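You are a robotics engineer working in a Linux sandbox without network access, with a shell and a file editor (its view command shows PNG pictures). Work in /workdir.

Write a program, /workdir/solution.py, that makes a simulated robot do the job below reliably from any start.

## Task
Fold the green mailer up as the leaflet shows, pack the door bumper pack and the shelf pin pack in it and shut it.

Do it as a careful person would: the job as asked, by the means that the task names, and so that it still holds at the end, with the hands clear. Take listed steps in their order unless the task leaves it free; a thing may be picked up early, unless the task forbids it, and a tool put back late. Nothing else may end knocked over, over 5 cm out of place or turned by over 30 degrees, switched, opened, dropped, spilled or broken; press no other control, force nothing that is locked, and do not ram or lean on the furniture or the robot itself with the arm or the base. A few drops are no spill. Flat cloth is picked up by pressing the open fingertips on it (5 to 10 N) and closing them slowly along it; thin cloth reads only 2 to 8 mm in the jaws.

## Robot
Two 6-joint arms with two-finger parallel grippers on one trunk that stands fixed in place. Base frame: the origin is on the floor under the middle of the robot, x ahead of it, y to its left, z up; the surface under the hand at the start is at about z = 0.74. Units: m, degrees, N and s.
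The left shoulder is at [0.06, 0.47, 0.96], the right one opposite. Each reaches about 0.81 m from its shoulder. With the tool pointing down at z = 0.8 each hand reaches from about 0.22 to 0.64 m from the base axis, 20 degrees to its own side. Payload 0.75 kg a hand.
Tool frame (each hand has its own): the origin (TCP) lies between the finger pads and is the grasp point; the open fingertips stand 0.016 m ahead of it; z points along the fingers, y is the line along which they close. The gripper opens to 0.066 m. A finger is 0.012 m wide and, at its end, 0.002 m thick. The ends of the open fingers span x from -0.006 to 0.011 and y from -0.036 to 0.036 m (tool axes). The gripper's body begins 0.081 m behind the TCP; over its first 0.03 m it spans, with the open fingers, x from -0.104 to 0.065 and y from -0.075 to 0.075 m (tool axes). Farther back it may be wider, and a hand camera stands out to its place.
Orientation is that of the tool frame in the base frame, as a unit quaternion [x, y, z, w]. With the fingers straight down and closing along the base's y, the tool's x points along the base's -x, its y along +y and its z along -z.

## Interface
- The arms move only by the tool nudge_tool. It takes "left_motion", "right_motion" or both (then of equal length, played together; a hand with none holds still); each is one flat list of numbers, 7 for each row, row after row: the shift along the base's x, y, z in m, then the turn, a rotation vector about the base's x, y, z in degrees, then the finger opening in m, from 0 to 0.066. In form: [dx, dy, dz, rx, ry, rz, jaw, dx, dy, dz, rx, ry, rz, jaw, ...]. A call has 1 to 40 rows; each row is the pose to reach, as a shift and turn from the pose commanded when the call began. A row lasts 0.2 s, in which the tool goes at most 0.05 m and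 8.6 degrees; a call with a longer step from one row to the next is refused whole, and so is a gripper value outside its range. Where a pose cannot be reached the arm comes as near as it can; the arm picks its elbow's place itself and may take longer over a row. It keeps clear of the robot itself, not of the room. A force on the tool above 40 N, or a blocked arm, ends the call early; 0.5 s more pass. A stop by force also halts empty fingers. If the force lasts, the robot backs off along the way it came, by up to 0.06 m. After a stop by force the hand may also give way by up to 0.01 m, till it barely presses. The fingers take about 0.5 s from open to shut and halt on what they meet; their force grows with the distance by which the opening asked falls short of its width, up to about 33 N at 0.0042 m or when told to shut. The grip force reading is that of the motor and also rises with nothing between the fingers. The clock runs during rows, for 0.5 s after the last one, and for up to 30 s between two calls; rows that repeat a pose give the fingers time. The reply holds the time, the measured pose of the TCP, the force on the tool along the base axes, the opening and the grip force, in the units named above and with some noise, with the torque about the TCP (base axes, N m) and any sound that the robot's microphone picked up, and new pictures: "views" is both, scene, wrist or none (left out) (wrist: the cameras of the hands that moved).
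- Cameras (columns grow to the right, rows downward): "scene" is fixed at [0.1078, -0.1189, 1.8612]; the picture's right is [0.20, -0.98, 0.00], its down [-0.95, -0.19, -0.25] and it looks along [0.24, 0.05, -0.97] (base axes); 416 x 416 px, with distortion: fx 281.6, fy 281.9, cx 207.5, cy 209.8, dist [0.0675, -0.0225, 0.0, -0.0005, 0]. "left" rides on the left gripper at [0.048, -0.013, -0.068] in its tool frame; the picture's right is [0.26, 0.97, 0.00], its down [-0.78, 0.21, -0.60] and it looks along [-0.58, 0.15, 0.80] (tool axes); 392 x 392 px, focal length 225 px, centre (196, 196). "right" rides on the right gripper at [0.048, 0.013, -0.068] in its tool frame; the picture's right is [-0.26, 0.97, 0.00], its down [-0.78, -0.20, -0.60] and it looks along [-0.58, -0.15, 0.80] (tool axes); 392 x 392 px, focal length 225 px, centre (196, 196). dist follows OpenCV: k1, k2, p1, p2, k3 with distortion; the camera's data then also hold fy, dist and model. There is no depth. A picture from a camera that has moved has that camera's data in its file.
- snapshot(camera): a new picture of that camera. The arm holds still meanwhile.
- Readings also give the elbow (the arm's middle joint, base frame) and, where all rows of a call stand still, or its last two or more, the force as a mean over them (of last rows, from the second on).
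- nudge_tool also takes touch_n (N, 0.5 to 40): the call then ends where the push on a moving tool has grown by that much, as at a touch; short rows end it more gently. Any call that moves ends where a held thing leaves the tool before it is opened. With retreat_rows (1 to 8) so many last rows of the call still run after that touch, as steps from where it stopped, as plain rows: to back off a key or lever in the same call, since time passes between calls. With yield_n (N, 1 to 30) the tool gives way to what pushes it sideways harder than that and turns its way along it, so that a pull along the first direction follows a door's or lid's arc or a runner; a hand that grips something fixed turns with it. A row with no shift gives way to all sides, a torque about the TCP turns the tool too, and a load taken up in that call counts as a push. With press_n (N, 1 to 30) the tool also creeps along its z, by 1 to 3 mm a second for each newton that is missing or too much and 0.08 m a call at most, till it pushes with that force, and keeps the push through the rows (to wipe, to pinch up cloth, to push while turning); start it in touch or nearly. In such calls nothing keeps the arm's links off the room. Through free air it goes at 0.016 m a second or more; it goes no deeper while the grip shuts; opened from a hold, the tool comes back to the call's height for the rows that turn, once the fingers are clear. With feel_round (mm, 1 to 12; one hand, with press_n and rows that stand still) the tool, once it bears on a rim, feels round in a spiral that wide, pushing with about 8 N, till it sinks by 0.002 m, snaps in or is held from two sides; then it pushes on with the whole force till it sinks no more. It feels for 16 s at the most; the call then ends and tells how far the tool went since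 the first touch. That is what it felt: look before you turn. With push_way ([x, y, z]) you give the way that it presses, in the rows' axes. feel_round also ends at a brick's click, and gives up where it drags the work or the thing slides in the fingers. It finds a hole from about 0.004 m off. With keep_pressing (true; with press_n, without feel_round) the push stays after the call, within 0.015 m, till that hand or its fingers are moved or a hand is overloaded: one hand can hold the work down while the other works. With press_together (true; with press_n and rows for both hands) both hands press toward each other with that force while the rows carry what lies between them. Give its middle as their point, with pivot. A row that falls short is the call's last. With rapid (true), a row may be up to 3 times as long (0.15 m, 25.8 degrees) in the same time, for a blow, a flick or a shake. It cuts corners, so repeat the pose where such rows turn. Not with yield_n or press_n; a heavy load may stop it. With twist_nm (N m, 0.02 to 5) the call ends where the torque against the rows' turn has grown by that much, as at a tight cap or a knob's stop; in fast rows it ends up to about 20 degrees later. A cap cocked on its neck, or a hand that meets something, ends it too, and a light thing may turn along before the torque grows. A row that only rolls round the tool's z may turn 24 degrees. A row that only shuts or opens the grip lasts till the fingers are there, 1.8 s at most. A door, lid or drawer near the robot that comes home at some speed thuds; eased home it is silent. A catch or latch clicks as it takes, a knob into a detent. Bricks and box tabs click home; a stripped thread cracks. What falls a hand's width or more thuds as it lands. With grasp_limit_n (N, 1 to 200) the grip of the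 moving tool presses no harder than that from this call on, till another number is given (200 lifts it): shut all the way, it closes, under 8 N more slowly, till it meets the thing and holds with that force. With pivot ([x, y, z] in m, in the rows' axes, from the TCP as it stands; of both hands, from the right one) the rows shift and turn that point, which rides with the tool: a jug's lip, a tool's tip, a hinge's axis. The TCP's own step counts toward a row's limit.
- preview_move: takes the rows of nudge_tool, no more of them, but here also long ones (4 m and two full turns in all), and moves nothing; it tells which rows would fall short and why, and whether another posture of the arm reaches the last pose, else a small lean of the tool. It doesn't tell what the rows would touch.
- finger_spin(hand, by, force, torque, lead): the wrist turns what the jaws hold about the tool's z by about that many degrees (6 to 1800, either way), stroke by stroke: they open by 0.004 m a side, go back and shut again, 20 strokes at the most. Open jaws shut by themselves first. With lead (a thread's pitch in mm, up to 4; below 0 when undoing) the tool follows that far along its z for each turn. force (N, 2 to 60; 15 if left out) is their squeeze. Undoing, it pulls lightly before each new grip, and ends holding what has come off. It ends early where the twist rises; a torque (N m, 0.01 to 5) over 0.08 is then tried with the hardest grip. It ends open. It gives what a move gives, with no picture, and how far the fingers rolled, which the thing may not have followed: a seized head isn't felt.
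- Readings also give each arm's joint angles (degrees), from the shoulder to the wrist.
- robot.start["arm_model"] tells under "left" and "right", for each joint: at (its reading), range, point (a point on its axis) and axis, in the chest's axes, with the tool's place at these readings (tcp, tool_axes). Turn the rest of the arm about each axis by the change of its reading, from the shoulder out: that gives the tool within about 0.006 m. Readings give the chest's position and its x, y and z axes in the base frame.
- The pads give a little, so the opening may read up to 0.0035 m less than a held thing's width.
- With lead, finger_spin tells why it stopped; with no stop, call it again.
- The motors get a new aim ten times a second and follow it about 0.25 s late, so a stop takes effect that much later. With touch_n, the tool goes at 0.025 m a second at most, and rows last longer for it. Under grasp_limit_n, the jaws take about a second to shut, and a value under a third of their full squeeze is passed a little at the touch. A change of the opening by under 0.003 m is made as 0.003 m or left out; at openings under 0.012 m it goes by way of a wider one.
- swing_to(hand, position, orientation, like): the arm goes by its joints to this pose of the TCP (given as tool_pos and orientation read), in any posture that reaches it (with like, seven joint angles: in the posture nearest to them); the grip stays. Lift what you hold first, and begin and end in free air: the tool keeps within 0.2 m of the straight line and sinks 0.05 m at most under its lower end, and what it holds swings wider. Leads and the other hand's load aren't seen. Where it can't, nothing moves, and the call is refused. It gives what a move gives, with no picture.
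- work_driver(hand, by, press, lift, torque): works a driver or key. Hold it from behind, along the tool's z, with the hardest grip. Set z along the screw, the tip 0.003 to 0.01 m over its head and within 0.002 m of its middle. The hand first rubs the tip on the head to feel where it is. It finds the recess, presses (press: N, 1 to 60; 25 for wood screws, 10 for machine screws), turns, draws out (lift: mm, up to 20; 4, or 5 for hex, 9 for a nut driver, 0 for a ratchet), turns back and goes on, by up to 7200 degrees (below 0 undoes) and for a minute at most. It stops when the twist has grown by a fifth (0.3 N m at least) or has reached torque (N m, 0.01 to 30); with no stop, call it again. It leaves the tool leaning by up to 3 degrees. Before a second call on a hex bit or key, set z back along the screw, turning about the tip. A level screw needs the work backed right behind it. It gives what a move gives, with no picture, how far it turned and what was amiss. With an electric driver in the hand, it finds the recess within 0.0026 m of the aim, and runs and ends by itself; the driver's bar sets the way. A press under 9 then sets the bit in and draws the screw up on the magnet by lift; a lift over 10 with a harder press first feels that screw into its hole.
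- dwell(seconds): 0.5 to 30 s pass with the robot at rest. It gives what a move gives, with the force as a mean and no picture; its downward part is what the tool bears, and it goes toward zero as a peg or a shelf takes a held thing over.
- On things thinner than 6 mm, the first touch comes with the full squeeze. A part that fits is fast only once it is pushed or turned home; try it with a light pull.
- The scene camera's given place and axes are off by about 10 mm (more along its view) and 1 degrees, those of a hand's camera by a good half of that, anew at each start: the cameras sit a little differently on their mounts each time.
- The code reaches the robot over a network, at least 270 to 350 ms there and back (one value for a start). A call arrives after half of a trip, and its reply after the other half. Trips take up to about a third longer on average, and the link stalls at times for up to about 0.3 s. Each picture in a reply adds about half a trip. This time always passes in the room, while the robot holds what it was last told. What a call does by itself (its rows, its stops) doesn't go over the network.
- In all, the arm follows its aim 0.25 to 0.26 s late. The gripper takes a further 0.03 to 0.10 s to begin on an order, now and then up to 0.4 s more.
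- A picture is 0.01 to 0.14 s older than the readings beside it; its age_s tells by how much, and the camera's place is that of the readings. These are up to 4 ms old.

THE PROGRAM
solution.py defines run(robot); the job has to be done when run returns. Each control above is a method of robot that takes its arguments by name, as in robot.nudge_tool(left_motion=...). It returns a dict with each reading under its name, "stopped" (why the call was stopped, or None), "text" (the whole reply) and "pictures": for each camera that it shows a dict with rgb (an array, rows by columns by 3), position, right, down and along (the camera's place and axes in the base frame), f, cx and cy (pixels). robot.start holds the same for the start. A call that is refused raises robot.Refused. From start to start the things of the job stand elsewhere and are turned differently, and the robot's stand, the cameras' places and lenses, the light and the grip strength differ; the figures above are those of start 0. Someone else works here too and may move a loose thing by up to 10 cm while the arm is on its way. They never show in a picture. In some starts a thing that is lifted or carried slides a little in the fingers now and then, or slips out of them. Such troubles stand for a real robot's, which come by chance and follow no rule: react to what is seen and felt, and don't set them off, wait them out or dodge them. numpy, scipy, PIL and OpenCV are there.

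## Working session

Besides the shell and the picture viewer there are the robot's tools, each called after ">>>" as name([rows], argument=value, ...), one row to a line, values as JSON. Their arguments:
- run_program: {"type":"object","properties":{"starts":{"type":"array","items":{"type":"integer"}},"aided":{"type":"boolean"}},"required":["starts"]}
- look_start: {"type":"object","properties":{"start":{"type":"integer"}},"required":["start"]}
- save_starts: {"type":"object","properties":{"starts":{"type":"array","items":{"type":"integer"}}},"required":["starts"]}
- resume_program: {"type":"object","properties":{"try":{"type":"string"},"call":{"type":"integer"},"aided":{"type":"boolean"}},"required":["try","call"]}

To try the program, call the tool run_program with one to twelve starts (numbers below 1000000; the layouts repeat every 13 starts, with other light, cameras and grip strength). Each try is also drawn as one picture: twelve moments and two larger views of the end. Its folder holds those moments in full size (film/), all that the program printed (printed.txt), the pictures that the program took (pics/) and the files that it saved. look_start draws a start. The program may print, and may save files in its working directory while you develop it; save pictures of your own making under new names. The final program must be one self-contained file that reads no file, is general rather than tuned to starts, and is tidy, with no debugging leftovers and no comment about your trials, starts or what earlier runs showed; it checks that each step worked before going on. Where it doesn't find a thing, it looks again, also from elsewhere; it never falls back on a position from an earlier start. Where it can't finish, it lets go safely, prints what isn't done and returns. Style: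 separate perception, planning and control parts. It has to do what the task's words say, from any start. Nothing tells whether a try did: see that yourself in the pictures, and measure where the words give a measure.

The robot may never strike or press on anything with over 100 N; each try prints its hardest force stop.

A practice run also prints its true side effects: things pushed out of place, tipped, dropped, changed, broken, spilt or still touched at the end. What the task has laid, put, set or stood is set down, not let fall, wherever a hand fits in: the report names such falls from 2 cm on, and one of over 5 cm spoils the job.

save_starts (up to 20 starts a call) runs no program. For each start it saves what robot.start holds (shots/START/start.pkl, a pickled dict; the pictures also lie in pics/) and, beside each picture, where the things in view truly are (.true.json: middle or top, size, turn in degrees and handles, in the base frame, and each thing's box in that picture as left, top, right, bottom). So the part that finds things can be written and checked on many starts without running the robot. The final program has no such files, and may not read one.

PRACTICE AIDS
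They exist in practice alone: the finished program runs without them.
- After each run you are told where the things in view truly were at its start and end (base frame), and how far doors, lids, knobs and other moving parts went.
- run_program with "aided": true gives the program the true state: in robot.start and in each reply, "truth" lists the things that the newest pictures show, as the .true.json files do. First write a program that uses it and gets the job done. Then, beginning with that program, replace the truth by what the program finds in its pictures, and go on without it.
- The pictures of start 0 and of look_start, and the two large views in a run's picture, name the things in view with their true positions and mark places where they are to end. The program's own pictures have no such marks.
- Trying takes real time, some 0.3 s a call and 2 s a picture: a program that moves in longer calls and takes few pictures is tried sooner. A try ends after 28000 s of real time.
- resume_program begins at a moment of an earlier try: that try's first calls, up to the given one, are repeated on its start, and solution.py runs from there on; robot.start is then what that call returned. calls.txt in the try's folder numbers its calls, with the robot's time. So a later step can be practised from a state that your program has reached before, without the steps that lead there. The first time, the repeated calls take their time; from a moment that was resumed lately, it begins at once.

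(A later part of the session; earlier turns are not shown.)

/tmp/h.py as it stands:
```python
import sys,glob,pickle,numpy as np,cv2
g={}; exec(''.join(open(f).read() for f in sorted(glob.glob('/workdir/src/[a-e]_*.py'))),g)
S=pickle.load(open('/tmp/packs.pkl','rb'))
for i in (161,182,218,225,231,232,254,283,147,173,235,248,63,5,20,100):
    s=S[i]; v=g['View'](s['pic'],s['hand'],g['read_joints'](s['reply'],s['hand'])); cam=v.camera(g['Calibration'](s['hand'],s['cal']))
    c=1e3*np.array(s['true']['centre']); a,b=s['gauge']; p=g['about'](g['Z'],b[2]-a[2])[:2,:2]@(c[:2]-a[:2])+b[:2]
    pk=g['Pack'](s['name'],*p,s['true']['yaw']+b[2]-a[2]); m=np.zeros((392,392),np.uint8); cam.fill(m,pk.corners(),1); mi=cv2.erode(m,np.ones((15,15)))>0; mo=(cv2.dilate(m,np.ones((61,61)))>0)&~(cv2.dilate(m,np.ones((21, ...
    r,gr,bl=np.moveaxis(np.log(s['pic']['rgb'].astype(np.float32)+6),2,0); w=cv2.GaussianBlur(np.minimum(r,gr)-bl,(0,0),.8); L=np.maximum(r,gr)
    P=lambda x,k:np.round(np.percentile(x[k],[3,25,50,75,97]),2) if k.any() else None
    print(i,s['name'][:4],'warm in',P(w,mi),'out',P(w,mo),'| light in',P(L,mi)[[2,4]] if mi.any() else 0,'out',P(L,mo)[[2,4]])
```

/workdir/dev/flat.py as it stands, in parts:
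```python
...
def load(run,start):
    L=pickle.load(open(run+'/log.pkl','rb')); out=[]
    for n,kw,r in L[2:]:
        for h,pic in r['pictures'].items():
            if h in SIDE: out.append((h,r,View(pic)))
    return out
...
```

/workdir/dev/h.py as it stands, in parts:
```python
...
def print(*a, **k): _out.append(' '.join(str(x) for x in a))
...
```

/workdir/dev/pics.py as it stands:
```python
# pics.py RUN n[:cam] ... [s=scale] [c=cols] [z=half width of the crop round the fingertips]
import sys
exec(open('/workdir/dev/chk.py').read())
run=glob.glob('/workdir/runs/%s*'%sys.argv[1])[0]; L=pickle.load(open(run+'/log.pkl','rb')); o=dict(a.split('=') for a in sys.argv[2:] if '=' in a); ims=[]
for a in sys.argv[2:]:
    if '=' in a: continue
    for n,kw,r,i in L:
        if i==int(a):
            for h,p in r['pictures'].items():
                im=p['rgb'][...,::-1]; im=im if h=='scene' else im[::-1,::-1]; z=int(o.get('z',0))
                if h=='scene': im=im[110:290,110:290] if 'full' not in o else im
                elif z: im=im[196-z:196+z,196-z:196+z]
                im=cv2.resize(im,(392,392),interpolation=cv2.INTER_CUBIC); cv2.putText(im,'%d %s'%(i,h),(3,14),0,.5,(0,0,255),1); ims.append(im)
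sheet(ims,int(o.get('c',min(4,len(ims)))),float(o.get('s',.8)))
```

View /workdir/v/m.png

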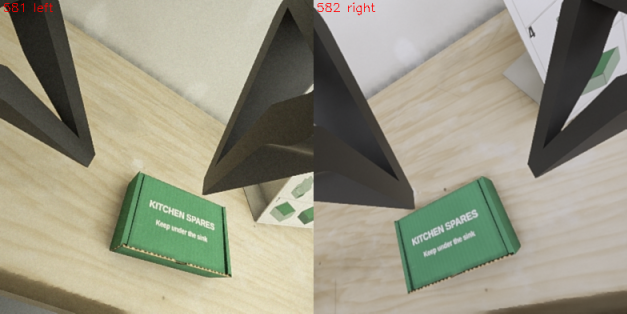

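```bash
cd /workdir && grep -n -A14 "^def lid_press\|^def corner_grip\|^def tucking_way\|^def closing_hold\|^def side_press\|^def top_press" src/e_plan.py; for r in runs/084_* runs/081_* runs/063_* runs/079_*; do echo -n "$(basename $r): "; grep -a -o "lid -\?[0-9]*\.[0-9] @[^|]*| miss[^F]*F \[[^]]*\]" <(python3 dev/o.py $(basename $r) 12 12 n=200) | sed 's/@.*|//' | tr '\n' ';'; echo; done
```

```text
321:def top_press(mailer, hand):
322-    """Shut fingers on the top of a side wall."""
323-    return Goal(mailer.at(99.5 * SIDE[hand], 0, 68), leaning(outward(hand), 8, -outward(hand)), 0)
324-
325-
326-def tuck_pinch(mailer, lid, tuck, depth=22.0, jaw=None):
327-    """The left hand's fingers on the tuck flap from the side, so deep, with lid and flap at those angles."""
328-    flap = mailer.folded({'lid': lid, 'tuck': tuck}).frame('tuck')
329-    return Goal(flap.at(35, depth - 87), tool_axes(flap.along, flap.out), jaw)
330-
331-
332-def wing_push(mailer, hand, angle, radius, play, share):
333-    """From the side: one fingertip on the outer face of a wing at that angle, with that share of the force that bends
334-    it; the other is `play` behind the lid, which gives way a little."""
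335-    mailer = mailer.folded({'lid': mailer['lid'] + share * np.interp(angle, [0, 30, 60, 95], [0, 5, 5, 0])})
--
352:def corner_grip(mailer, lid, tuck, play=0.0, out=0.0):
353-    """The left hand's fingers astride the crease between lid and tuck flap, always on the same two spots, so that they
354-    bend it by shutting. `play` takes the front finger off the flap, `out` takes both back from the crease."""
355-    folded = mailer.folded({'lid': lid, 'tuck': tuck})
356-    point = folded.frame('lid').at(85, -60, -CARD / 2)
357-    across = folded.frame('tuck').at(32, -60, -CARD / 2) - point
358-    up, tilt = np.cross(unit(across), mailer.right), np.interp(lid, [-40, 10, 40, 56], [72, 52, 32, 22])
359-    axes = tool_axes(mailer.right * sind(tilt) - up * cosd(tilt), -mailer.right)
360-    return by_finger(point + (6 * sind(tilt) + out) * up, axes, min(np.linalg.norm(across) + play, OPEN), -across)
361-
362-
363:def tucking_way(mailer):
364-    """Pinches the tuck flap in and takes the lid down till the flap's edge is behind the front wall: quickly and ever
365-    tighter, as the fingers creep toward the crease."""
366-    stages = [(10, mailer['tuck']), (30, 104), (43, 122), (70, 128)]
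367-    return [corner_grip(mailer, *row) for row in between(stages, 6)]
368-
369-
370:def lid_press(mailer, lid):
371-    """One finger of the left hand on the lid and the other in the air before it."""
372-    point, up = mailer.frame('lid', lid).at(85, -60, -CARD / 2), mailer.way(0, -sind(10), cosd(10))
373-    return by_finger(point + 2 * up, tool_axes(mailer.right * sind(22) - up * cosd(22), -mailer.right),
374-                     OPEN, mailer.back)
375-
376-
377:def closing_hold(mailer):
378-    """The right hand's shut fingers on the top of its side wall, edge on and leaning out, clear of the lid's wing."""
379-    return Goal(mailer.at(99.7, -5, 68), leaning(mailer.right, 36, -mailer.back), 0)
380-
381-
382:def side_press(mailer, hand):
383-    """Shut fingers on the top of a side wall, leaning out of the way of the lid and the other hand."""
384-    out = SIDE[hand] * mailer.right
385-    return Goal(mailer.at(100.5 * SIDE[hand], -53, 68), leaning(out, 35, -out), 0)
386-
387-
388-def pack_place(mailer, hand):
389-    """The grasp on the hand's pack where that is to lie in the box."""
390-    return Goal(mailer.at(35 * SIDE[hand], 4, CARD + GRASP_HEIGHT), leaning(-mailer.back, GRASP_LEAN, mailer.back))
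391-
392-
393-def pack_route(mailer, pack, hand):
394-    """A pack stays low till it is beside the box; then it goes over the side wall, just in front of the lid's wing."""
395-    place = pack_place(mailer, hand)
396-    back = min(((mailer.corners(hand + ' wing') - place.tip) @ mailer.back).min() - pack.size[0] / 2 - 17, 0)
084_start120: lid -0.8  miss [-4.4 8.9 3.6] F [-7.3 -0.2 16.3];
084_start138: lid -1.3  miss [-3.4 8.2 2.4] F [-2.4 1 12.4];
084_start27: lid -1.5  miss [-2.8 8.4 2.2] F [-0.2 2.6 12.1];
084_start41: lid -1.9  miss [-3.5 8.4 0.8] F [-4.9 0.6 10.9];
084_start44: lid -1.1  miss [-3.1 5.2 3.2] F [-6.2 -1.2 16.2];
084_start51: lid -0.2  miss [-2.9 8.4 5.2] F [-6.7 -1.4 18.3];
084_start52: lid -1.7  miss [-3.5 4.3 1.4] F [-4.5 -0.4 14.2];
084_start53: lid -0.8  miss [-3.8 7.4 3.8] F [-6.7 -1.5 19 ];
084_start59: lid 4.7  miss [ 4 12.1 18.1] F [-7.1 -2.2 29.4];
084_start62: lid -1.8  miss [-4.2 8.1 1.1] F [-4.6 1.3 14.8];
084_start64: lid 0.0  miss [-1.2 8.9 6 ] F [-6.4 -0.7 20.1];
084_start69: lid -0.3  miss [-2.8 8.4 4.9] F [-4.6 -0.7 17.2];
081_start134: lid -1.3  miss [-2.6 5.9 2.6] F [-4.1 1.5 13.5];
081_start137: lid 0.9  miss [-1.1 8.1 8.6] F [-8 -2 21.1];
081_start138: lid -2.6  miss [-6.8 6.3 -0.9] F [-7.5 0 13.4];
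063_start27: lid -1.9  miss [-4.1 4.6 0.6] F [-3.4 -0.3 13.4];
063_start51: 
063_start53: lid -1.1  miss [-4.4 6.3 2.6] F [-7.1 -1.6 16.4];
063_start59: lid -0.4  miss [-2.2 8.7 5 ] F [-5.3 -1.6 19.6];
063_start63: lid -0.1  miss [-1.5 7.4 5.7] F [-4.5 -1.7 18.9];
063_start64: lid -0.6  miss [-3.3 9.9 4.5] F [-4.8 0 16.3];
063_start65: lid -2.2  miss [-4 3.2 0 ] F [-5.9 -1.3 11.9];
063_start66: lid -1.4  miss [-2 6 2.6] F [-3.5 -0.4 13.4];
063_start67: lid -1.8  miss [-3.3 7.7 1.4] F [-1.6 1.2 12 ];
063_start68: lid -1.6  miss [-4.2 8 1.5] F [-6.1 -1.3 13 ];
063_start69: lid -0.9  miss [-3.3 7.2 3.6] F [-4 -0.9 15.2];
063_start70: lid -1.1  miss [-2.6 10 3 ] F [-2.3 0.1 14.9];
079_start120: 
079_start51: 
079_start63: 
079_start64: 
079_start66: 
079_start70: 
```

```bash
cd /workdir && cat src/f_ctl.py; sed -n 572,604p runs/084_start59/calls.txt | cut -c1-260
```

```text
# ======================================================================= control

class Servo:
    """Aims one soft arm: learns its joints' friction, its sag and the offset of its command."""

    GIVE = np.radians([0.58, 0.225, 0.19, 0.68, 0.42, 3.0]) / 1000

    def __init__(self, hand, reply):
        self.hand, self.calibration = hand, Calibration(hand)
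        self.model = np.r_[np.radians([0.17, 0.72, 0.43, 0.25, 0.2, 0.2]), np.ones(6), np.zeros(6)]
        self.doubt = np.diag(np.r_[np.radians([0.05, 0.15, 0.1, 0.08, 0.05, 0.05]), np.full(6, 0.2),
                                   np.zeros(6)] ** 2)
        self.jaw = OPEN
        self.read(reply)
        self.restart()

    def read(self, reply):
        self.q = read_joints(reply, self.hand)
        self.force = np.array(reply[self.hand + '_wrist_force'])
        self.opening = 1000 * reply[self.hand + '_opening']

    def restart(self):
        """Starts afresh from the readings: the arm hangs under its command, by a height known only roughly."""
        self.aim, self.way, self.push = self.q, np.zeros(6), np.zeros(3)
        self.command = forward(self.hand, self.q - 0.75 * weight_sag(self.hand, self.q))
        self.model[12:] = self.doubt[12:] = self.doubt[:, 12:] = 0
        self.doubt[12:, 12:] = np.diag(np.r_[8, 8, 10, np.radians([1.5] * 3)] ** 2)

    def now(self):
        return self.calibration.tip(self.q)

    def aimed(self):
        return self.calibration.tip(self.aim)

    def miss(self):
        return self.now()[0] - self.aimed()[0]

    def _drift(self, q, way):
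        """Linear map from the model to how far the joints come to rest off their command."""
        tcp, axes = forward(self.hand, q)
        slope = jacobian(self.hand, q, tcp)
        slope[3:] = axes.T @ slope[3:]
        return np.c_[-np.diag(way), np.diag(weight_sag(self.hand, q)), np.linalg.inv(slope)]

    def row(self, q, way, push):
        """The command that brings the joints to q, moving that way and pushing so."""
        tcp, axes = forward(self.hand, q)
        load = self.GIVE * (push @ jacobian(self.hand, q, tcp + TCP_TO_TIP * axes[:, 2])[:3])
        tcp, axes = forward(self.hand, q + load - self._drift(q, way)[:, :12] @ self.model[:12])
        return tcp - self.model[12:15], axes @ turn(-self.model[15:])

    def rows(self, path):
        """Commands for a path of (joints, jaw, push). Each joint's friction is made up for, but not while the hand
        pushes on the spot: there the joints would creep on."""
        way, mark, last, rows = self.way, self.aim, self.aim, []
        for q, jaw, push in path:
            moves = np.abs(q - mark) > np.radians(0.04)
            way, mark = np.where(moves, np.sign(q - mark), way), np.where(moves, q, mark)
            if push.any() and np.abs(q - last).max() < 1e-5:
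                way = np.zeros(6)
            rows.append((self.row(q, way, push), q, way, jaw, push))
            last = q
        return rows

    def learn(self, before):
        """Kalman update after a move through free air."""
        travel = np.abs(self.q - before)
        self.doubt[12:, 12:] += np.diag(np.r_[[1.0] * 3, np.radians([0.3] * 3)] ** 2) * min(travel.sum(), 1)
        slope = self._drift(self.q, self.way)
        noise = np.radians([0.11, 0.12, 0.15, 0.3, 0.15, 0.3]) + self.model[:6] * (travel < np.radians(0.08))
        gain = self.doubt @ slope.T @ np.linalg.inv(slope @ self.doubt @ slope.T + np.diag(noise ** 2))
        self.model = self.model + gain @ (self.q - self.aim)
        self.doubt = self.doubt - gain @ slope @ self.doubt
        self.aim = self.q


class Hands:
    """Moves both hands along ways of goals."""

    def __init__(self, robot):
        self.robot, self.reply, self.clicks = robot, robot.start, 0
        self.servo = {hand: Servo(hand, robot.start) for hand in HANDS}

    def __getitem__(self, hand):
        return self.servo[hand]

    def path(self, hand, goals, step, by_joints):
        """Cuts a way into rows of (joints, jaw, push)."""
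        servo = self.servo[hand]
        (tip, axes), q, jaw, push, path = servo.aimed(), servo.aim, servo.jaw, servo.push, []
        for goal in goals:
            end = tip if goal.tip is None else goal.tip
            end_axes = axes if goal.axes is None else goal.axes
            end_push = push if goal.push is None else np.asarray(goal.push, float)
            jaw = jaw if goal.jaw is None else goal.jaw
            end_q, spin = servo.calibration.joints_for(end, end_axes), turn_between(axes, end_axes)
            if end_q is None:
                raise Trouble('the %s hand cannot reach %s' % (hand, np.round(end)))
            swing = np.abs(end_q - q) @ [1, 1, 1, 0.5, 1, 0.5] if by_joints else np.linalg.norm(spin)
            count = max(1, int(np.ceil(max(np.linalg.norm(end - tip) / step, np.degrees(swing) / 5,
                                           np.linalg.norm(end_push - push) / 4) - 1e-6)))
            for share in np.arange(1, count + 1) / count:
                between = q + share * (end_q - q) if by_joints else servo.calibration.joints_for(
                    tip + share * (end - tip), turn(share * spin) @ axes)
                if between is None:
                    raise Trouble('the %s hand cannot get to %s' % (hand, np.round(end)))
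                path.append((between, jaw, push + share * (end_push - push)))
            tip, axes, q, push = end, end_axes, end_q, end_push
        return path

    def move(self, ways, step=5.0, free=False, by_joints=False, **options):
        """Plays the ways (hand: goals). Moves through free air end gently and are learnt from."""
        paths = {hand: self.path(hand, goals, step, by_joints) for hand, goals in ways.items()}
        before = {hand: self.servo[hand].q for hand in paths}
        for hand, path in paths.items():
            if free:
                start, (end, jaw, push) = path[-2][0] if len(path) > 1 else self.servo[hand].aim, path[-1]
                path[-1:] = [(end + share * (start - end), jaw, push) for share in (0.45, 0.15, 0)]
        self._follow(paths, options)
        for hand in paths if free else ():
            self.servo[hand].learn(before[hand])
        return self.reply

    def reachable(self, hand, choices, above=0.0):
        """The first of the goals, or ways, that the hand reaches with some room to spare, also from so far above."""
        for choice in choices:
            postures = [self.servo[hand].calibration.joints_for(goal.tip + shift, goal.axes)
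                        for goal in np.ravel(choice)
                        for shift in (0, above * Z, 12 * unit((goal.tip - SHOULDER[hand]) * (1, 1, 0)))]
            if all(q is not None and shelf_gap(hand, q) > 22 for q in postures):
                return choice
        raise Trouble('the %s hand reaches none of its %d choices' % (hand, len(choices)))

    def travel(self, goals):
        """By the joints, through free air, to one goal for each hand."""
        self.move({hand: [goal] for hand, goal in goals.items()}, 30, free=True, by_joints=True)

    def withdraw(self, hands, way=60 * Z, **options):
        """Stops pushing and backs off."""
        self.move({hand: [Goal(push=0 * Z), Goal(self.servo[hand].aimed()[0] + way)] for hand in hands}, 20,
                  free=True, **options)

    def approach(self, goals, above=100.0, gap=6.0):
        """Comes down to just over the goals."""
        self.travel({hand: goal.shifted(above * Z) for hand, goal in goals.items()})
        self.descend(goals, gap)

    def descend(self, goals, gap):
        for height, step in ((gap + 18, 25), (gap, 7)):
            self.move({hand: [goal.shifted(height * Z)] for hand, goal in goals.items()}, step, free=True)

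    def press(self, goals, force, above=100.0):
        """Comes down on the goals and bears on them with that force."""
        self.approach(goals, above)
        self.move({hand: [goal, Goal(push=-force * Z)] for hand, goal in goals.items()}, 4)
        if max(abs(self.servo[hand].miss()[2]) for hand in goals) > 12:
            raise Trouble('a finger does not bear where it should')

    def back_off(self, hand, opening, grip):
        """After a mishap: stops pushing, sets the fingers, and leaves backward and upward as far as it reaches."""
        servo = self.servo[hand]
        tip, axes = servo.now()
        back = tip - axes[:, 2] * np.clip(TABLE + 200 - tip[2], 0, 70)
        rise = [Goal(np.r_[back[:2], height]) for height in TABLE + np.array([110, 150, 190]) if height > back[2]]
        for goal in (Goal(tip, axes, servo.jaw, 0 * Z), Goal(jaw=opening), Goal(back), *rise):
            with suppress(Trouble):
                self.move({hand: [goal, Goal(), Goal()]}, 15, free=goal.jaw is None, grasp_limit_n=grip)

    def insist(self, hand, times=2):
        """Where the card resists more or less than was reckoned, moves the aim on by what the hand falls short."""
        servo = self.servo[hand]
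        goal = servo.aimed()[0]
        for _ in range(times):
            self.move({hand: [Goal(servo.aimed()[0] + 0.8 * (goal - servo.now()[0]))] + [Goal()] * 5})

    def dwell(self, seconds):
        self.reply = self.robot.dwell(seconds=seconds)
        for servo in self.servo.values():
            servo.read(self.reply)

    def view(self, hand):
        return View(self.robot.snapshot(camera=hand)['pictures'][hand], hand, self.servo[hand].q)

    def scene(self):
        return View(self.robot.snapshot(camera='scene')['pictures']['scene'])

    def calibrations(self):
        return {hand: servo.calibration for hand, servo in self.servo.items()}

    def _follow(self, paths, options, tries=3):
        """Plays the paths. A stop for which no moving hand's force is to blame slackens both hands: they take up
        their loads again and go on."""
        holds = {hand: (servo.aim, servo.jaw, servo.push) for hand, servo in self.servo.items()
                 if hand not in paths and servo.push.any()}
        rows = {hand: self.servo[hand].rows(path) for hand, path in paths.items()}
        length = max(map(len, rows.values()))
        for first in range(0, length, 40):
            last = min(first + 40, length)
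            why = self._play({hand: [part[min(i, len(part) - 1)] for i in range(first, last)]
                              for hand, part in rows.items()}, options if last == length else {})
            if why:
                break
        else:
            return
        stop = re.search(r'row (\d+) \((\w+) hand\)', why)
        if not (tries and stop and ('left the tool' in why or stop[2] in holds)):
            raise Trouble('a move was cut short: %s' % why)
        if holds:
            self._follow({hand: self._ramp(hand, row, (0.2, 0.4, 0.6, 0.8, 0.9)) for hand, row in holds.items()}, {}, 0)
        rests = {hand: path[min(max(first + int(stop[1]) - 2, 0), len(path) - 1):] for hand, path in paths.items()}
        paths = {hand: self._ramp(hand, rest[0], (0.35, 0.7)) + rest for hand, rest in rests.items()}
        self._follow(paths, options, tries - 1)

    def _ramp(self, hand, row, shares):
        """Rows that lead a slack hand toward that row."""
        start, (q, jaw, push) = self.servo[hand].aim, row
        return [(start + min(2 * share, 1) * (q - start), jaw, share * push) for share in shares]

    def _play(self, rows, options):
        """One call of the robot. Gives the reason if it ended early."""
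        motions = {}
        for hand, part in rows.items():
            tcp, axes = self.servo[hand].command
            motions[hand + '_motion'] = [float(value) for (end, end_axes), _, _, jaw, _ in part for value in np.r_[
                (end - tcp) / 1000, np.degrees(turn_between(axes, end_axes)), jaw / 1000]]
        try:
            self.reply = self.robot.nudge_tool(**motions, **options)
        except self.robot.Refused as refusal:
            raise Trouble('a move was refused: %s' % refusal)
        for hand, part in rows.items():
            servo = self.servo[hand]
            servo.command, servo.aim, servo.way, servo.jaw, servo.push = part[-1]
        self.clicks += self.reply.get('heard', '').count('click')
        why = self.reply['stopped'] or 'out of reach' * ('out of reach' in self.reply['text'])
        for hand, servo in self.servo.items():
            servo.read(self.reply)
            if self.reply['stopped'] or why and hand in rows:
                servo.restart()
        return why
572 1646.7 s nudge_tool
573 1650.0 s nudge_tool
574 1654.0 s nudge_tool
575 1656.2 s nudge_tool
576 1658.4 s nudge_tool
577 1664.2 s dwell
578 1664.6 s snapshot
579 1667.5 s nudge_tool
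580 1673.0 s nudge_tool
581 1673.3 s snapshot
582 1673.8 s snapshot
583 1687.0 s dwell
584 1688.9 s nudge_tool
585 1689.2 s snapshot
586 1689.7 s snapshot
587 1697.5 s nudge_tool
588 1699.2 s nudge_tool
589 1701.0 s nudge_tool
590 1703.4 s nudge_tool
591 1705.7 s nudge_tool
592 1707.1 s nudge_tool
593 1708.5 s nudge_tool
594 1710.0 s nudge_tool
595 1712.6 s nudge_tool
596 1714.6 s nudge_tool
597 1716.8 s nudge_tool
598 1718.2 s nudge_tool
599 1719.6 s nudge_tool
600 1721.4 s nudge_tool
601 1726.2 s nudge_tool
602 1726.5 s snapshot
603 1727.0 s snapshot
604 1740.3 s dwell
```

```bash
cd /workdir && python3 dev/pics.py 084_start59 571 578 ; python3 - <<'E'
import pickle
L=pickle.load(open('/workdir/runs/084_start59/log.pkl','rb'))
print(type(L),len(L))
for i in list(range(571,579))+list(range(587,602)):
    e=L[i] if isinstance(L,list) else L.get(i)
    if i==571: print(type(e), [ (k if not isinstance(k,dict) else list(k.keys())) for k in (e if not isinstance(e,dict) else e.keys())])
E
sed -n 1,80p dev/h.py
```

```text
<class 'list'> 713
<class 'tuple'> ['snapshot', ['camera'], ['stopped', 'text', 'taken', 'truth', 'pictures'], 571]

# ---- development harness
import pickle as _pk, builtins as _bi, traceback as _tb, base64 as _b64, zlib as _zl
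np.set_printoptions(precision=1, suppress=True, linewidth=200)
TN = lambda n: n + ' wall' if n.split()[-1] in ('front', 'back', 'outer', 'inner') else n.replace('tuck', 'tuck flap').replace('top', 'wall top').replace('wing', 'lid wing')
AB = lambda n: ''.join(w[0] for w in n.split()) if ' ' in n else n
_out, _log, _T, _ck = [], [], {}, {}
def print(*a, **k): _out.append(' '.join(str(x) for x in a))
def _truth(r): return {t['name'].replace('green mailer ', ''): t for t in r.get('truth') or []}
def _fmt(m, names=CREASES):
    if m['left top'] > 60 and m['right top'] > 60 and getattr(_job, 'quiet', 0): names = [n for n in names if n.split()[-1] not in ('ear', 'outer', 'inner')]
    return '@%.0f %.0f %.1f ' % (m.x, m.y, m.yaw) + ' '.join(('%s=%.1f' if n.split()[-1] in ('top', 'inner', 'outer', 'back') and m[n] > 60 else '%s=%.0f') % (AB(n), m[n]) for n in names if abs(m[n]) > 1.5)
class _Spy:
    def __init__(s, robot):
        s._r = robot; s.start = robot.start; s.Refused = robot.Refused; s.n = 0; s.dry = getattr(robot, 'dry', None) is True; s.fresh = {}
        _log.append(('start', {}, robot.start, 0)); _T.update(_truth(robot.start))
    def __getattr__(s, n):
        f = getattr(s._r, n)
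        def g(**kw):
            if n != 'snapshot' and '_job' in globals() and not s.dry: _ck['c%d' % s.n] = _pk.dumps(_save(_job))
            r = f(**kw); s.n += 1; _log.append((n, kw, r, s.n)); T = _truth(r); _T.update(T); s.fresh.update(T)
            for w in ('click', 'thud', 'crack', 'tear', 'snap', 'crunch'):
                if n != 'snapshot' and w in r.get('text', ''): i = r['text'].index(w); print('   sound', s.n, r['text'][max(i - 25, 0):i + 30].replace('\n', ' ')); break
            return r
        return g
def _true_mailer(m, T):
    if 'green mailer' not in _T: return m
    t = _T['green mailer']; m = m.placed(1e3 * t['centre'][0], 1e3 * t['centre'][1], t['yaw']).folded({n: T[TN(n)]['now'] for n in CREASES if TN(n) in T})
    ks = [n for n in ('front', 'back', 'left outer', 'right outer') if TN(n) in T]
    if ks: m = m.placed(*least_squares(lambda p: np.r_[np.concatenate([m.placed(*p).frame(n).origin[:2] - 1e3 * np.array(T[TN(n)]['pivot'][:2]) for n in ks]), p[0] - m.x, p[1] - m.y, p[2] - m.yaw], [m.x, m.y, m.yaw]).x)
    a, b = getattr(_job, 'gauge', ((0, 0, 0), (0, 0, 0))); p = about(Z, b[2] - a[2])[:2, :2] @ (m.x - a[0], m.y - a[1])
    return m.placed(p[0] + b[0], p[1] + b[1], m.yaw + b[2] - a[2])
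def _note(s, tag, hand=None, cams=None):
    r = s.hands.robot
    if r.dry: return
    r.fresh = {}
    for c in cams or ([hand] if hand else ['scene']): r.snapshot(camera=c)
    m = _true_mailer(s.mailer, r.fresh) if _T else s.mailer; M = np.array([m.right, m.back, Z]); tilt = r.fresh.get('green mailer', {}).get('tilt')
    print(r.n, tag, _fmt(m, [n for n in CREASES if TN(n) in r.fresh]), 'TILT%d' % tilt if tilt else '', *([] if hand is None else ['| miss', M @ s.hands[hand].miss(), 'F', M @ s.hands[hand].force, 'op %.1f' % s.hands[hand].opening]))
Job.note = _note
_track = track; _looks = []
def track(views, cals, mailer, *a, **k):
    r = _job.hands.robot
    if r.dry: return mailer, 0.1
    _looks.append(dict(n=r.n, nv=len(views), m=(mailer.x, mailer.y, mailer.yaw, mailer.angles), a=a, k=k, cal={h: c.values for h, c in cals.items()}, q=[v.q for v in views]))
    if _T:
        t = _true_mailer(mailer, _T); _looks[-1]['true'] = (t.x, t.y, t.yaw, t.angles)
    if TRUE_EYES and _T:
        print(r.n, 'TRUE', _fmt(t)); return t, 0.1
    m, d = _track(views, cals, mailer, *a, **k)
    if _T: print(r.n, 'S%d' % len(views), _fmt(m), '| mf%.2f' % d, 'e%.1f %.1f %.1f' % (m.x - t.x, m.y - t.y, m.yaw - t.yaw), ' '.join('%s%+.0f' % (AB(n), m[n] - t[n]) for n in CREASES if abs(m[n] - t[n]) > (1.5 if n in ('front', 'back') else 3.5)))
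    else: print(r.n, 'S%d' % len(views), _fmt(m), '| mf%.2f' % d)
    return m, d
_find_pack = find_pack
def find_pack(name, views, cals, *a, **k):
    p = _find_pack(name, views, cals, *a, **k); t = _T.get(name)
    if t and len(views) < 3: print(_job.hands.robot.n, 'PACK', name[:5], 'true', np.round(1e3 * np.array(t['centre'])), t['yaw'], t.get('tilt'), 'seen', p and (np.round(p.foot[:2]), round(p.yaw)))
    return p
_find_fallen = find_fallen
def find_fallen(name, views, cals, m):
    p = _find_fallen(name, views, cals, m); t = _T.get(name); M = np.array([m.right, m.back, Z])
    if t and (p or m.holds(1e3 * np.array(t['centre']), 110)): print(_job.hands.robot.n, 'FALLEN%d' % len(views), name[:5], 'true', np.round(M @ (1e3 * np.array(t['centre']) - m.at())), round(t['yaw'] - m.yaw - 90), t.get('tilt'), 'seen', p and (np.round(M @ (p.corners().mean(0) - m.at())), round(np.degrees(np.arccos(abs(p.axes[2, 2])))), 'top', np.round(M @ (p.top() - m.at()))))
    return p
def _save(j):
    S = {h: {**j.hands[h].__dict__, 'calibration': j.hands[h].calibration.values} for h in HANDS}; m = j.mailer
    return dict(n=j.hands.robot.n, S=S, m=m and (m.x, m.y, m.yaw, m.angles), P={k: p and (*p.foot[:2], p.yaw, p.foot[2]) for k, p in j.packs.items()}, T=dict(_T), clicks=j.hands.clicks,
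                X={k: v for k, v in j.__dict__.items() if k not in ('hands', 'mailer', 'packs', 'unhidden', 'views')})
def _load(j, c):
    for h in HANDS: j.hands[h].__dict__.update(c['S'][h]); j.hands[h].calibration = Calibration(h, c['S'][h]['calibration'])
    j.mailer = c['m'] and Mailer(*c['m']); j.packs = {k: p and Pack(PACK_OF[k], *p) for k, p in c['P'].items()}; j.hands.clicks = c['clicks']; j.unhidden = c['U']; j.hands.robot.n = c['n']; _T.update(c['T']); j.__dict__.update(c['X'])
def run(robot):
    global _job
    spy = _Spy(robot); c = CHECKPOINT and _pk.loads(_zl.decompress(_b64.b64decode(CHECKPOINT)))
    if c and 'left_tool_pos' not in spy.start:
        spy.start = dict(spy.start)
        for h in HANDS: spy.start.update({h + '_joint angles': np.insert(np.degrees(c['S'][h]['q']), 2, 0), h + '_tool_pos': forward(h, c['S'][h]['q'])[0] / 1e3, h + '_wrist_force': [0, 0, 0], h + '_opening': 0})
    try:
        j = _job = Job(spy)
        if c: _load(j, c)
        if spy.dry: robot.attach(j)
```

View /workdir/v/m.png

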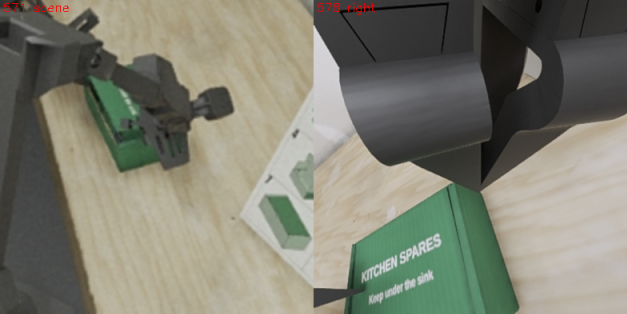

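```bash
cd /workdir && python3 - <<'E'
import pickle, numpy as np
np.set_printoptions(precision=1,suppress=True,linewidth=200)
for run,rng in (('084_start59',list(range(566,580))+list(range(586,602))),('084_start64',None)):
    L=pickle.load(open('/workdir/runs/%s/log.pkl'%run,'rb'))
    if rng is None:
        k=[i for i,e in enumerate(L) if e[0]=='dwell'][-2]; rng=range(k-10,k+3)
    print(run)
    for i in rng:
        n,kw,r,_=L[i]
        T={t['name'].replace('green mailer ',''):t for t in r.get('truth') or []}
        s=''
        if 'green mailer' in T: s='box %s yaw %.1f tilt %s '%(1e3*np.array(T['green mailer']['centre']),T['green mailer']['yaw'],T['green mailer'].get('tilt'))+' '.join('%s=%.1f'%(k,T[k]['now']) for k in ('lid','left wall top','left inner wall','left lid wing') if k in T)
        if n=='snapshot': print(i,n,s); continue
        print(i,n,{k:len(v)//7 for k,v in kw.items() if k.endswith('motion')},1e3*np.array(r['left_tool_pos']),'F',np.array(r['left_wrist_force']),'op %.1f'%(1e3*r['left_opening']),(r['stopped'] or '')[:60],s)
E
```

```text
084_start59
566 snapshot box [352. -13. 741.] yaw -85.0 tilt 0 lid=11.1 left wall top=92.0 left lid wing=89.3
567 nudge_tool {'left_motion': 27} [318.7  48.7 873. ] F [0.4 0.  2.7] op 39.4 stopped in row 20 (left hand): the held thing left the tool; box [352. -13. 741.] yaw -85.0 tilt 0 lid=53.6 left wall top=92.0 left inner wall=87.3 left lid wing=89.3
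568 nudge_tool {'right_motion': 5} [319.1  48.8 873.1] F [-0.5 -0.2  2.2] op 37.8  box [352. -13. 741.] yaw -85.0 tilt 0 lid=53.5 left wall top=92.0 left inner wall=87.3 left lid wing=89.3
569 nudge_tool {'left_motion': 11} [298.7  47.4 832.4] F [-2.1 -0.8  3.7] op 35.2  box [352. -13. 741.] yaw -85.0 tilt 0 lid=76.3 left wall top=92.0 left inner wall=87.3 left lid wing=89.3
570 snapshot box [352. -13. 741.] yaw -85.0 tilt 0 lid=76.5 left wall top=92.0 left inner wall=87.3 left lid wing=89.3
571 snapshot box [352. -13. 741.] yaw -85.0 tilt 0 lid=76.5 left wall top=92.0 left inner wall=87.3 left lid wing=89.3
572 nudge_tool {'left_motion': 8} [302.7  49.4 835.8] F [ 5.4 -2.  14. ] op 64.3  box [352. -13. 741.] yaw -85.0 tilt 0 lid=66.7 left wall top=92.0 left inner wall=87.4 left lid wing=89.3
573 nudge_tool {'right_motion': 12} [302.4  49.8 835.9] F [ 2.3  1.5 18.9] op 64.3  box [352. -13. 743.] yaw -85.0 tilt 1 lid=66.7 left wall top=92.0 left inner wall=87.4 left lid wing=89.3
574 nudge_tool {'left_motion': 16} [291.5  46.4 817.2] F [-3.6  5.9 17.8] op 65.9  box [337. -13. 741.] yaw -85.0 tilt 0 lid=91.2 left wall top=92.0 left inner wall=87.4 left lid wing=89.3
575 nudge_tool {'left_motion': 7} [292.4  45.1 817. ] F [-2.2  6.1 23.6] op 65.9  box [338. -14. 741.] yaw -85.0 tilt 0 lid=91.5 left wall top=92.0 left inner wall=87.4 left lid wing=89.3
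576 nudge_tool {'left_motion': 7} [292.7  44.4 817. ] F [-4.1 10.2 30.6] op 65.9  box [338. -15. 741.] yaw -85.0 tilt 0 lid=91.5 left wall top=92.0 left inner wall=87.4 left lid wing=89.3
577 dwell {} [292.7  44.3 816.9] F [-2.7  6.9 29.4] op 65.9  box [338. -15. 741.] yaw -85.0 tilt 0 lid=91.5 left wall top=92.0 left inner wall=87.4 left lid wing=89.3
578 snapshot box [338. -15. 741.] yaw -85.0 tilt 0 lid=91.5 left wall top=92.0 left inner wall=87.4 left lid wing=89.3
579 nudge_tool {'left_motion': 10} [282.3  47.9 888.7] F [ 1.3  1.2 -3.4] op 65.9  box [335. -14. 741.] yaw -84.0 tilt 0 lid=91.1 left wall top=92.0 left inner wall=87.4 left lid wing=89.3
586 snapshot box [335. -14. 741.] yaw -84.0 tilt 0 lid=91.1 left wall top=92.0 left inner wall=87.4 left lid wing=89.3
587 nudge_tool {'left_motion': 23} [268.5  43.7 892.5] F [-1.8  2.8  0.6] op 65.9  box [335. -14. 741.] yaw -84.0 tilt 0 lid=91.1 left wall top=92.0 left inner wall=87.4 left lid wing=89.3
588 nudge_tool {'left_motion': 4} [268.9  43.  847.8] F [ 0.7 -1.4  1.2] op 65.9  box [335. -14. 741.] yaw -84.0 tilt 0 lid=91.1 left wall top=92.0 left inner wall=87.4 left lid wing=89.3
589 nudge_tool {'left_motion': 5} [269.1  42.  829.3] F [ 0.  -0.6  1.3] op 65.9  box [335. -14. 741.] yaw -84.0 tilt 0 lid=91.1 left wall top=92.0 left inner wall=87.4 left lid wing=89.3
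590 nudge_tool {'left_motion': 8} [271.6  42.8 816.7] F [-3.2  5.  19.5] op 65.9  box [336. -15. 741.] yaw -84.0 tilt 0 lid=91.5 left wall top=92.0 left inner wall=87.4 left lid wing=89.3
591 nudge_tool {'left_motion': 7} [272.5  40.4 816.7] F [-3.3  8.3 27.5] op 65.9  box [337. -18. 741.] yaw -84.0 tilt 0 lid=91.5 left wall top=92.0 left inner wall=87.4 left lid wing=89.3
592 nudge_tool {'left_motion': 7} [273.3  40.1 816.5] F [-1.4  1.8  5.4] op 65.9 stopped in row 3 (left hand): the force on the tool passed i box [338. -19. 741.] yaw -84.0 tilt 0 lid=91.5 left wall top=92.0 left inner wall=87.4 left lid wing=89.3
593 nudge_tool {'left_motion': 3} [273.4  40.  816.7] F [-1.   0.5  2. ] op 65.9  box [338. -19. 741.] yaw -84.0 tilt 0 lid=91.5 left wall top=92.0 left inner wall=87.4 left lid wing=89.3
594 nudge_tool {'left_motion': 3} [273.4  39.9 816.9] F [ 0.   0.4 -0.1] op 65.9  box [338. -19. 741.] yaw -84.0 tilt 0 lid=91.5 left wall top=92.0 left inner wall=87.4 left lid wing=89.3
595 nudge_tool {'left_motion': 9} [256.6  66.1 879.4] F [ 1.4 -3.5 -1.7] op 65.9  box [338. -19. 741.] yaw -84.0 tilt 0 lid=91.5 left wall top=92.0 left inner wall=87.4 left lid wing=89.3
596 nudge_tool {'left_motion': 6} [257.1  67.2 905.8] F [-0.4  0.4 -1.5] op 65.9  box [338. -19. 741.] yaw -84.0 tilt 0 lid=91.5 left wall top=92.0 left inner wall=87.4 left lid wing=89.3
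597 nudge_tool {'left_motion': 7} [257.9  66.6 944.5] F [ 0.8 -0.6 -1.9] op 65.9  box [338. -19. 741.] yaw -84.0 tilt 0 lid=91.5 left wall top=92.0 left inner wall=87.4 left lid wing=89.3
598 nudge_tool {'right_motion': 3} [258.   66.5 945.4] F [-0.1 -0.4 -3.3] op 65.9  box [338. -19. 741.] yaw -84.0 tilt 0 lid=91.5 left wall top=92.0 left inner wall=87.4 left lid wing=89.3
599 nudge_tool {'right_motion': 3} [258.1  66.3 945.9] F [ 0.  -0.3 -2.2] op 65.9  box [338. -19. 741.] yaw -84.0 tilt 0 lid=91.5 left wall top=92.0 left inner wall=87.4 left lid wing=89.3
600 nudge_tool {'right_motion': 5} [258.4  66.2 946.7] F [ 0.7 -0.9 -2.1] op 65.9  box [338. -19. 741.] yaw -84.0 tilt 0 lid=91.5 left wall top=92.0 left inner wall=87.4 left lid wing=89.3
601 nudge_tool {'left_motion': 20, 'right_motion': 20} [ 238.5  139.3 1013.9] F [ 1.7 -3.5  0.5] op 65.9  box [338. -19. 741.] yaw -84.0 tilt 0 lid=91.5 left wall top=92.0 left inner wall=87.4 left lid wing=89.3
084_start64
500 snapshot box [354.  -6. 741.] yaw -84.0 tilt 0 lid=6.7 left wall top=83.9 left lid wing=92.3
501 snapshot box [354.  -6. 741.] yaw -84.0 tilt 0 lid=6.7 left wall top=83.9 left lid wing=92.3
502 nudge_tool {'left_motion': 27} [305.6  56.3 836. ] F [-1.3 -2.4  2.8] op 35.6  box [354.  -6. 741.] yaw -84.0 tilt 0 lid=73.2 left wall top=83.9 left inner wall=95.4 left lid wing=92.3
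503 snapshot box [354.  -6. 741.] yaw -84.0 tilt 0 lid=73.4 left wall top=83.9 left inner wall=95.4 left lid wing=92.3
504 snapshot box [354.  -6. 741.] yaw -84.0 tilt 0 lid=73.4 left wall top=83.9 left lid wing=92.3
505 nudge_tool {'left_motion': 8} [306.5  58.8 835.3] F [ 4.4 -0.7 14.7] op 64.7  box [355.  -6. 741.] yaw -84.0 tilt 0 lid=67.0 left wall top=83.9 left lid wing=92.3
506 nudge_tool {'right_motion': 12} [306.4  58.8 835.3] F [ 1.9  1.7 13.4] op 64.7  box [355.  -6. 742.] yaw -84.0 tilt 0 lid=67.1 left wall top=83.9 left lid wing=92.3
507 nudge_tool {'left_motion': 15} [296.   55.9 816.1] F [-2.3  4.7 14.5] op 66.0  box [343.  -6. 741.] yaw -84.0 tilt 0 lid=91.0 left wall top=83.9 left lid wing=92.3
508 nudge_tool {'left_motion': 6} [296.3  55.9 815.9] F [-3.1  7.2 18.4] op 66.0  box [343.  -6. 741.] yaw -84.0 tilt 0 lid=91.2 left wall top=83.9 left lid wing=92.3
509 nudge_tool {'left_motion': 6} [296.3  55.2 815.8] F [-1.2  6.5 20.1] op 66.0  box [343.  -7. 741.] yaw -84.0 tilt 0 lid=91.2 left wall top=83.9 left lid wing=92.3
510 dwell {} [296.3  55.2 815.8] F [-1.4  6.3 20.1] op 66.0  box [343.  -7. 741.] yaw -84.0 tilt 0 lid=91.2 left wall top=83.9 left lid wing=92.3
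511 snapshot box [343.  -7. 741.] yaw -84.0 tilt 0 lid=91.2 left wall top=83.9 left inner wall=95.4 left lid wing=92.3
512 nudge_tool {'left_motion': 10} [287.   53.9 898.1] F [ 0.5 -0.1 -1.7] op 66.0  box [343.  -6. 741.] yaw -83.0 tilt 0 lid=91.1 left wall top=83.9 left inner wall=95.4 left lid wing=92.3
```

```bash
cd /workdir && python3 - <<'E'
import pickle, numpy as np, glob
for run in sorted(glob.glob('/workdir/runs/08[14]_*')):
    L=pickle.load(open(run+'/log.pkl','rb'))
    print(run[-12:],[(i,e[0][:5],e[2].get('heard')) for i,e in enumerate(L) if e[2].get('heard') or 'heard' in e[2].get('text','')])
L=pickle.load(open('/workdir/runs/084_start59/log.pkl','rb'))
for i in range(372,382):
    n,kw,r,_=L[i]
    T={t['name'].replace('green mailer ',''):t for t in r.get('truth') or []}
    print(i,n,{k:round(T[k]['now'],1) for k in ('left outer wall','left wall top','left inner wall') if k in T}, r['text'][-200:].replace('\n',' '))
E
```

```text
081_start134 [(301, 'nudge', 'click, click'), (343, 'nudge', 'click, click')]
081_start137 [(305, 'nudge', 'click, click'), (350, 'nudge', 'click, click')]
081_start138 [(348, 'nudge', 'click, click'), (393, 'nudge', 'click, click')]
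084_start120 [(291, 'nudge', 'click, click'), (334, 'nudge', 'click, click')]
084_start138 [(326, 'nudge', 'click, click'), (371, 'nudge', 'click, click')]
/084_start27 [(307, 'nudge', 'click, click'), (350, 'nudge', 'click, click')]
/084_start41 [(299, 'nudge', 'click, click'), (344, 'nudge', 'click, click')]
/084_start44 [(300, 'nudge', 'click, click'), (343, 'nudge', 'click, click')]
/084_start51 [(321, 'nudge', 'click, click'), (361, 'nudge', 'click, click')]
/084_start52 [(319, 'nudge', 'click, click'), (362, 'nudge', 'click, click')]
/084_start53 [(330, 'nudge', 'click, click'), (373, 'nudge', 'click, click')]
/084_start59 [(333, 'nudge', 'click, click')]
/084_start62 [(311, 'nudge', 'click, click'), (354, 'nudge', 'click, click')]
/084_start64 [(295, 'nudge', 'click, click'), (340, 'nudge', 'click, click')]
/084_start69 [(315, 'nudge', 'click, click'), (358, 'nudge', 'click, click')]
372 nudge_tool {'left outer wall': 90.3, 'left wall top': 62.5, 'left inner wall': 117.2} left joints allow a turn about the tool's z of: [220.0, -130.0] chest position: [0.0001, 0.0, 0.96] chest axes: [[1.0, 0.0, 0.0], [0.0, 1.0, 0.0], [0.0, 0.0, 1.0]] stops so far: 1, the hardest at 40 N
373 snapshot {'left outer wall': 90.3, 'left wall top': 62.5, 'left inner wall': 117.2} taken
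374 snapshot {'left outer wall': 90.3, 'left wall top': 62.5, 'left inner wall': 117.2} taken
375 nudge_tool {'left outer wall': 90.3, 'left wall top': 63.2, 'left inner wall': 116.6}  turn about the tool's z of: [220.0, -130.0] chest position: [-0.0001, -0.0002, 0.96] chest axes: [[1.0, 0.0, 0.0003], [0.0, 1.0, 0.0002], [-0.0003, -0.0002, 1.0]] stops so far: 1, the hardest at 40 N
376 nudge_tool {'left outer wall': 89.7, 'left wall top': 79.7, 'left inner wall': 100.6}  turn about the tool's z of: [210.0, -130.0] chest position: [-0.0001, -0.0002, 0.96] chest axes: [[1.0, 0.0, 0.0002], [0.0, 1.0, 0.0002], [-0.0002, -0.0002, 1.0]] stops so far: 1, the hardest at 40 N
377 snapshot {'left outer wall': 89.7, 'left wall top': 80.1, 'left inner wall': 100.2} taken
378 nudge_tool {'left outer wall': 90.3, 'left wall top': 82.4, 'left inner wall': 98.0}  turn about the tool's z of: [220.0, -120.0] chest position: [-0.0001, -0.0001, 0.96] chest axes: [[1.0, 0.0, 0.0002], [0.0, 1.0, 0.0002], [-0.0002, -0.0002, 1.0]] stops so far: 1, the hardest at 40 N
379 snapshot {'left outer wall': 90.3, 'left wall top': 82.4, 'left inner wall': 98.0} taken
380 nudge_tool {'left outer wall': 89.7, 'left wall top': 82.7, 'left inner wall': 97.7}  turn about the tool's z of: [210.0, -130.0] chest position: [-0.0002, -0.0001, 0.96] chest axes: [[1.0, 0.0, 0.0003], [0.0, 1.0, 0.0002], [-0.0003, -0.0002, 1.0]] stops so far: 1, the hardest at 40 N
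381 snapshot {'left outer wall': 89.7, 'left wall top': 82.7, 'left inner wall': 97.7} taken
```

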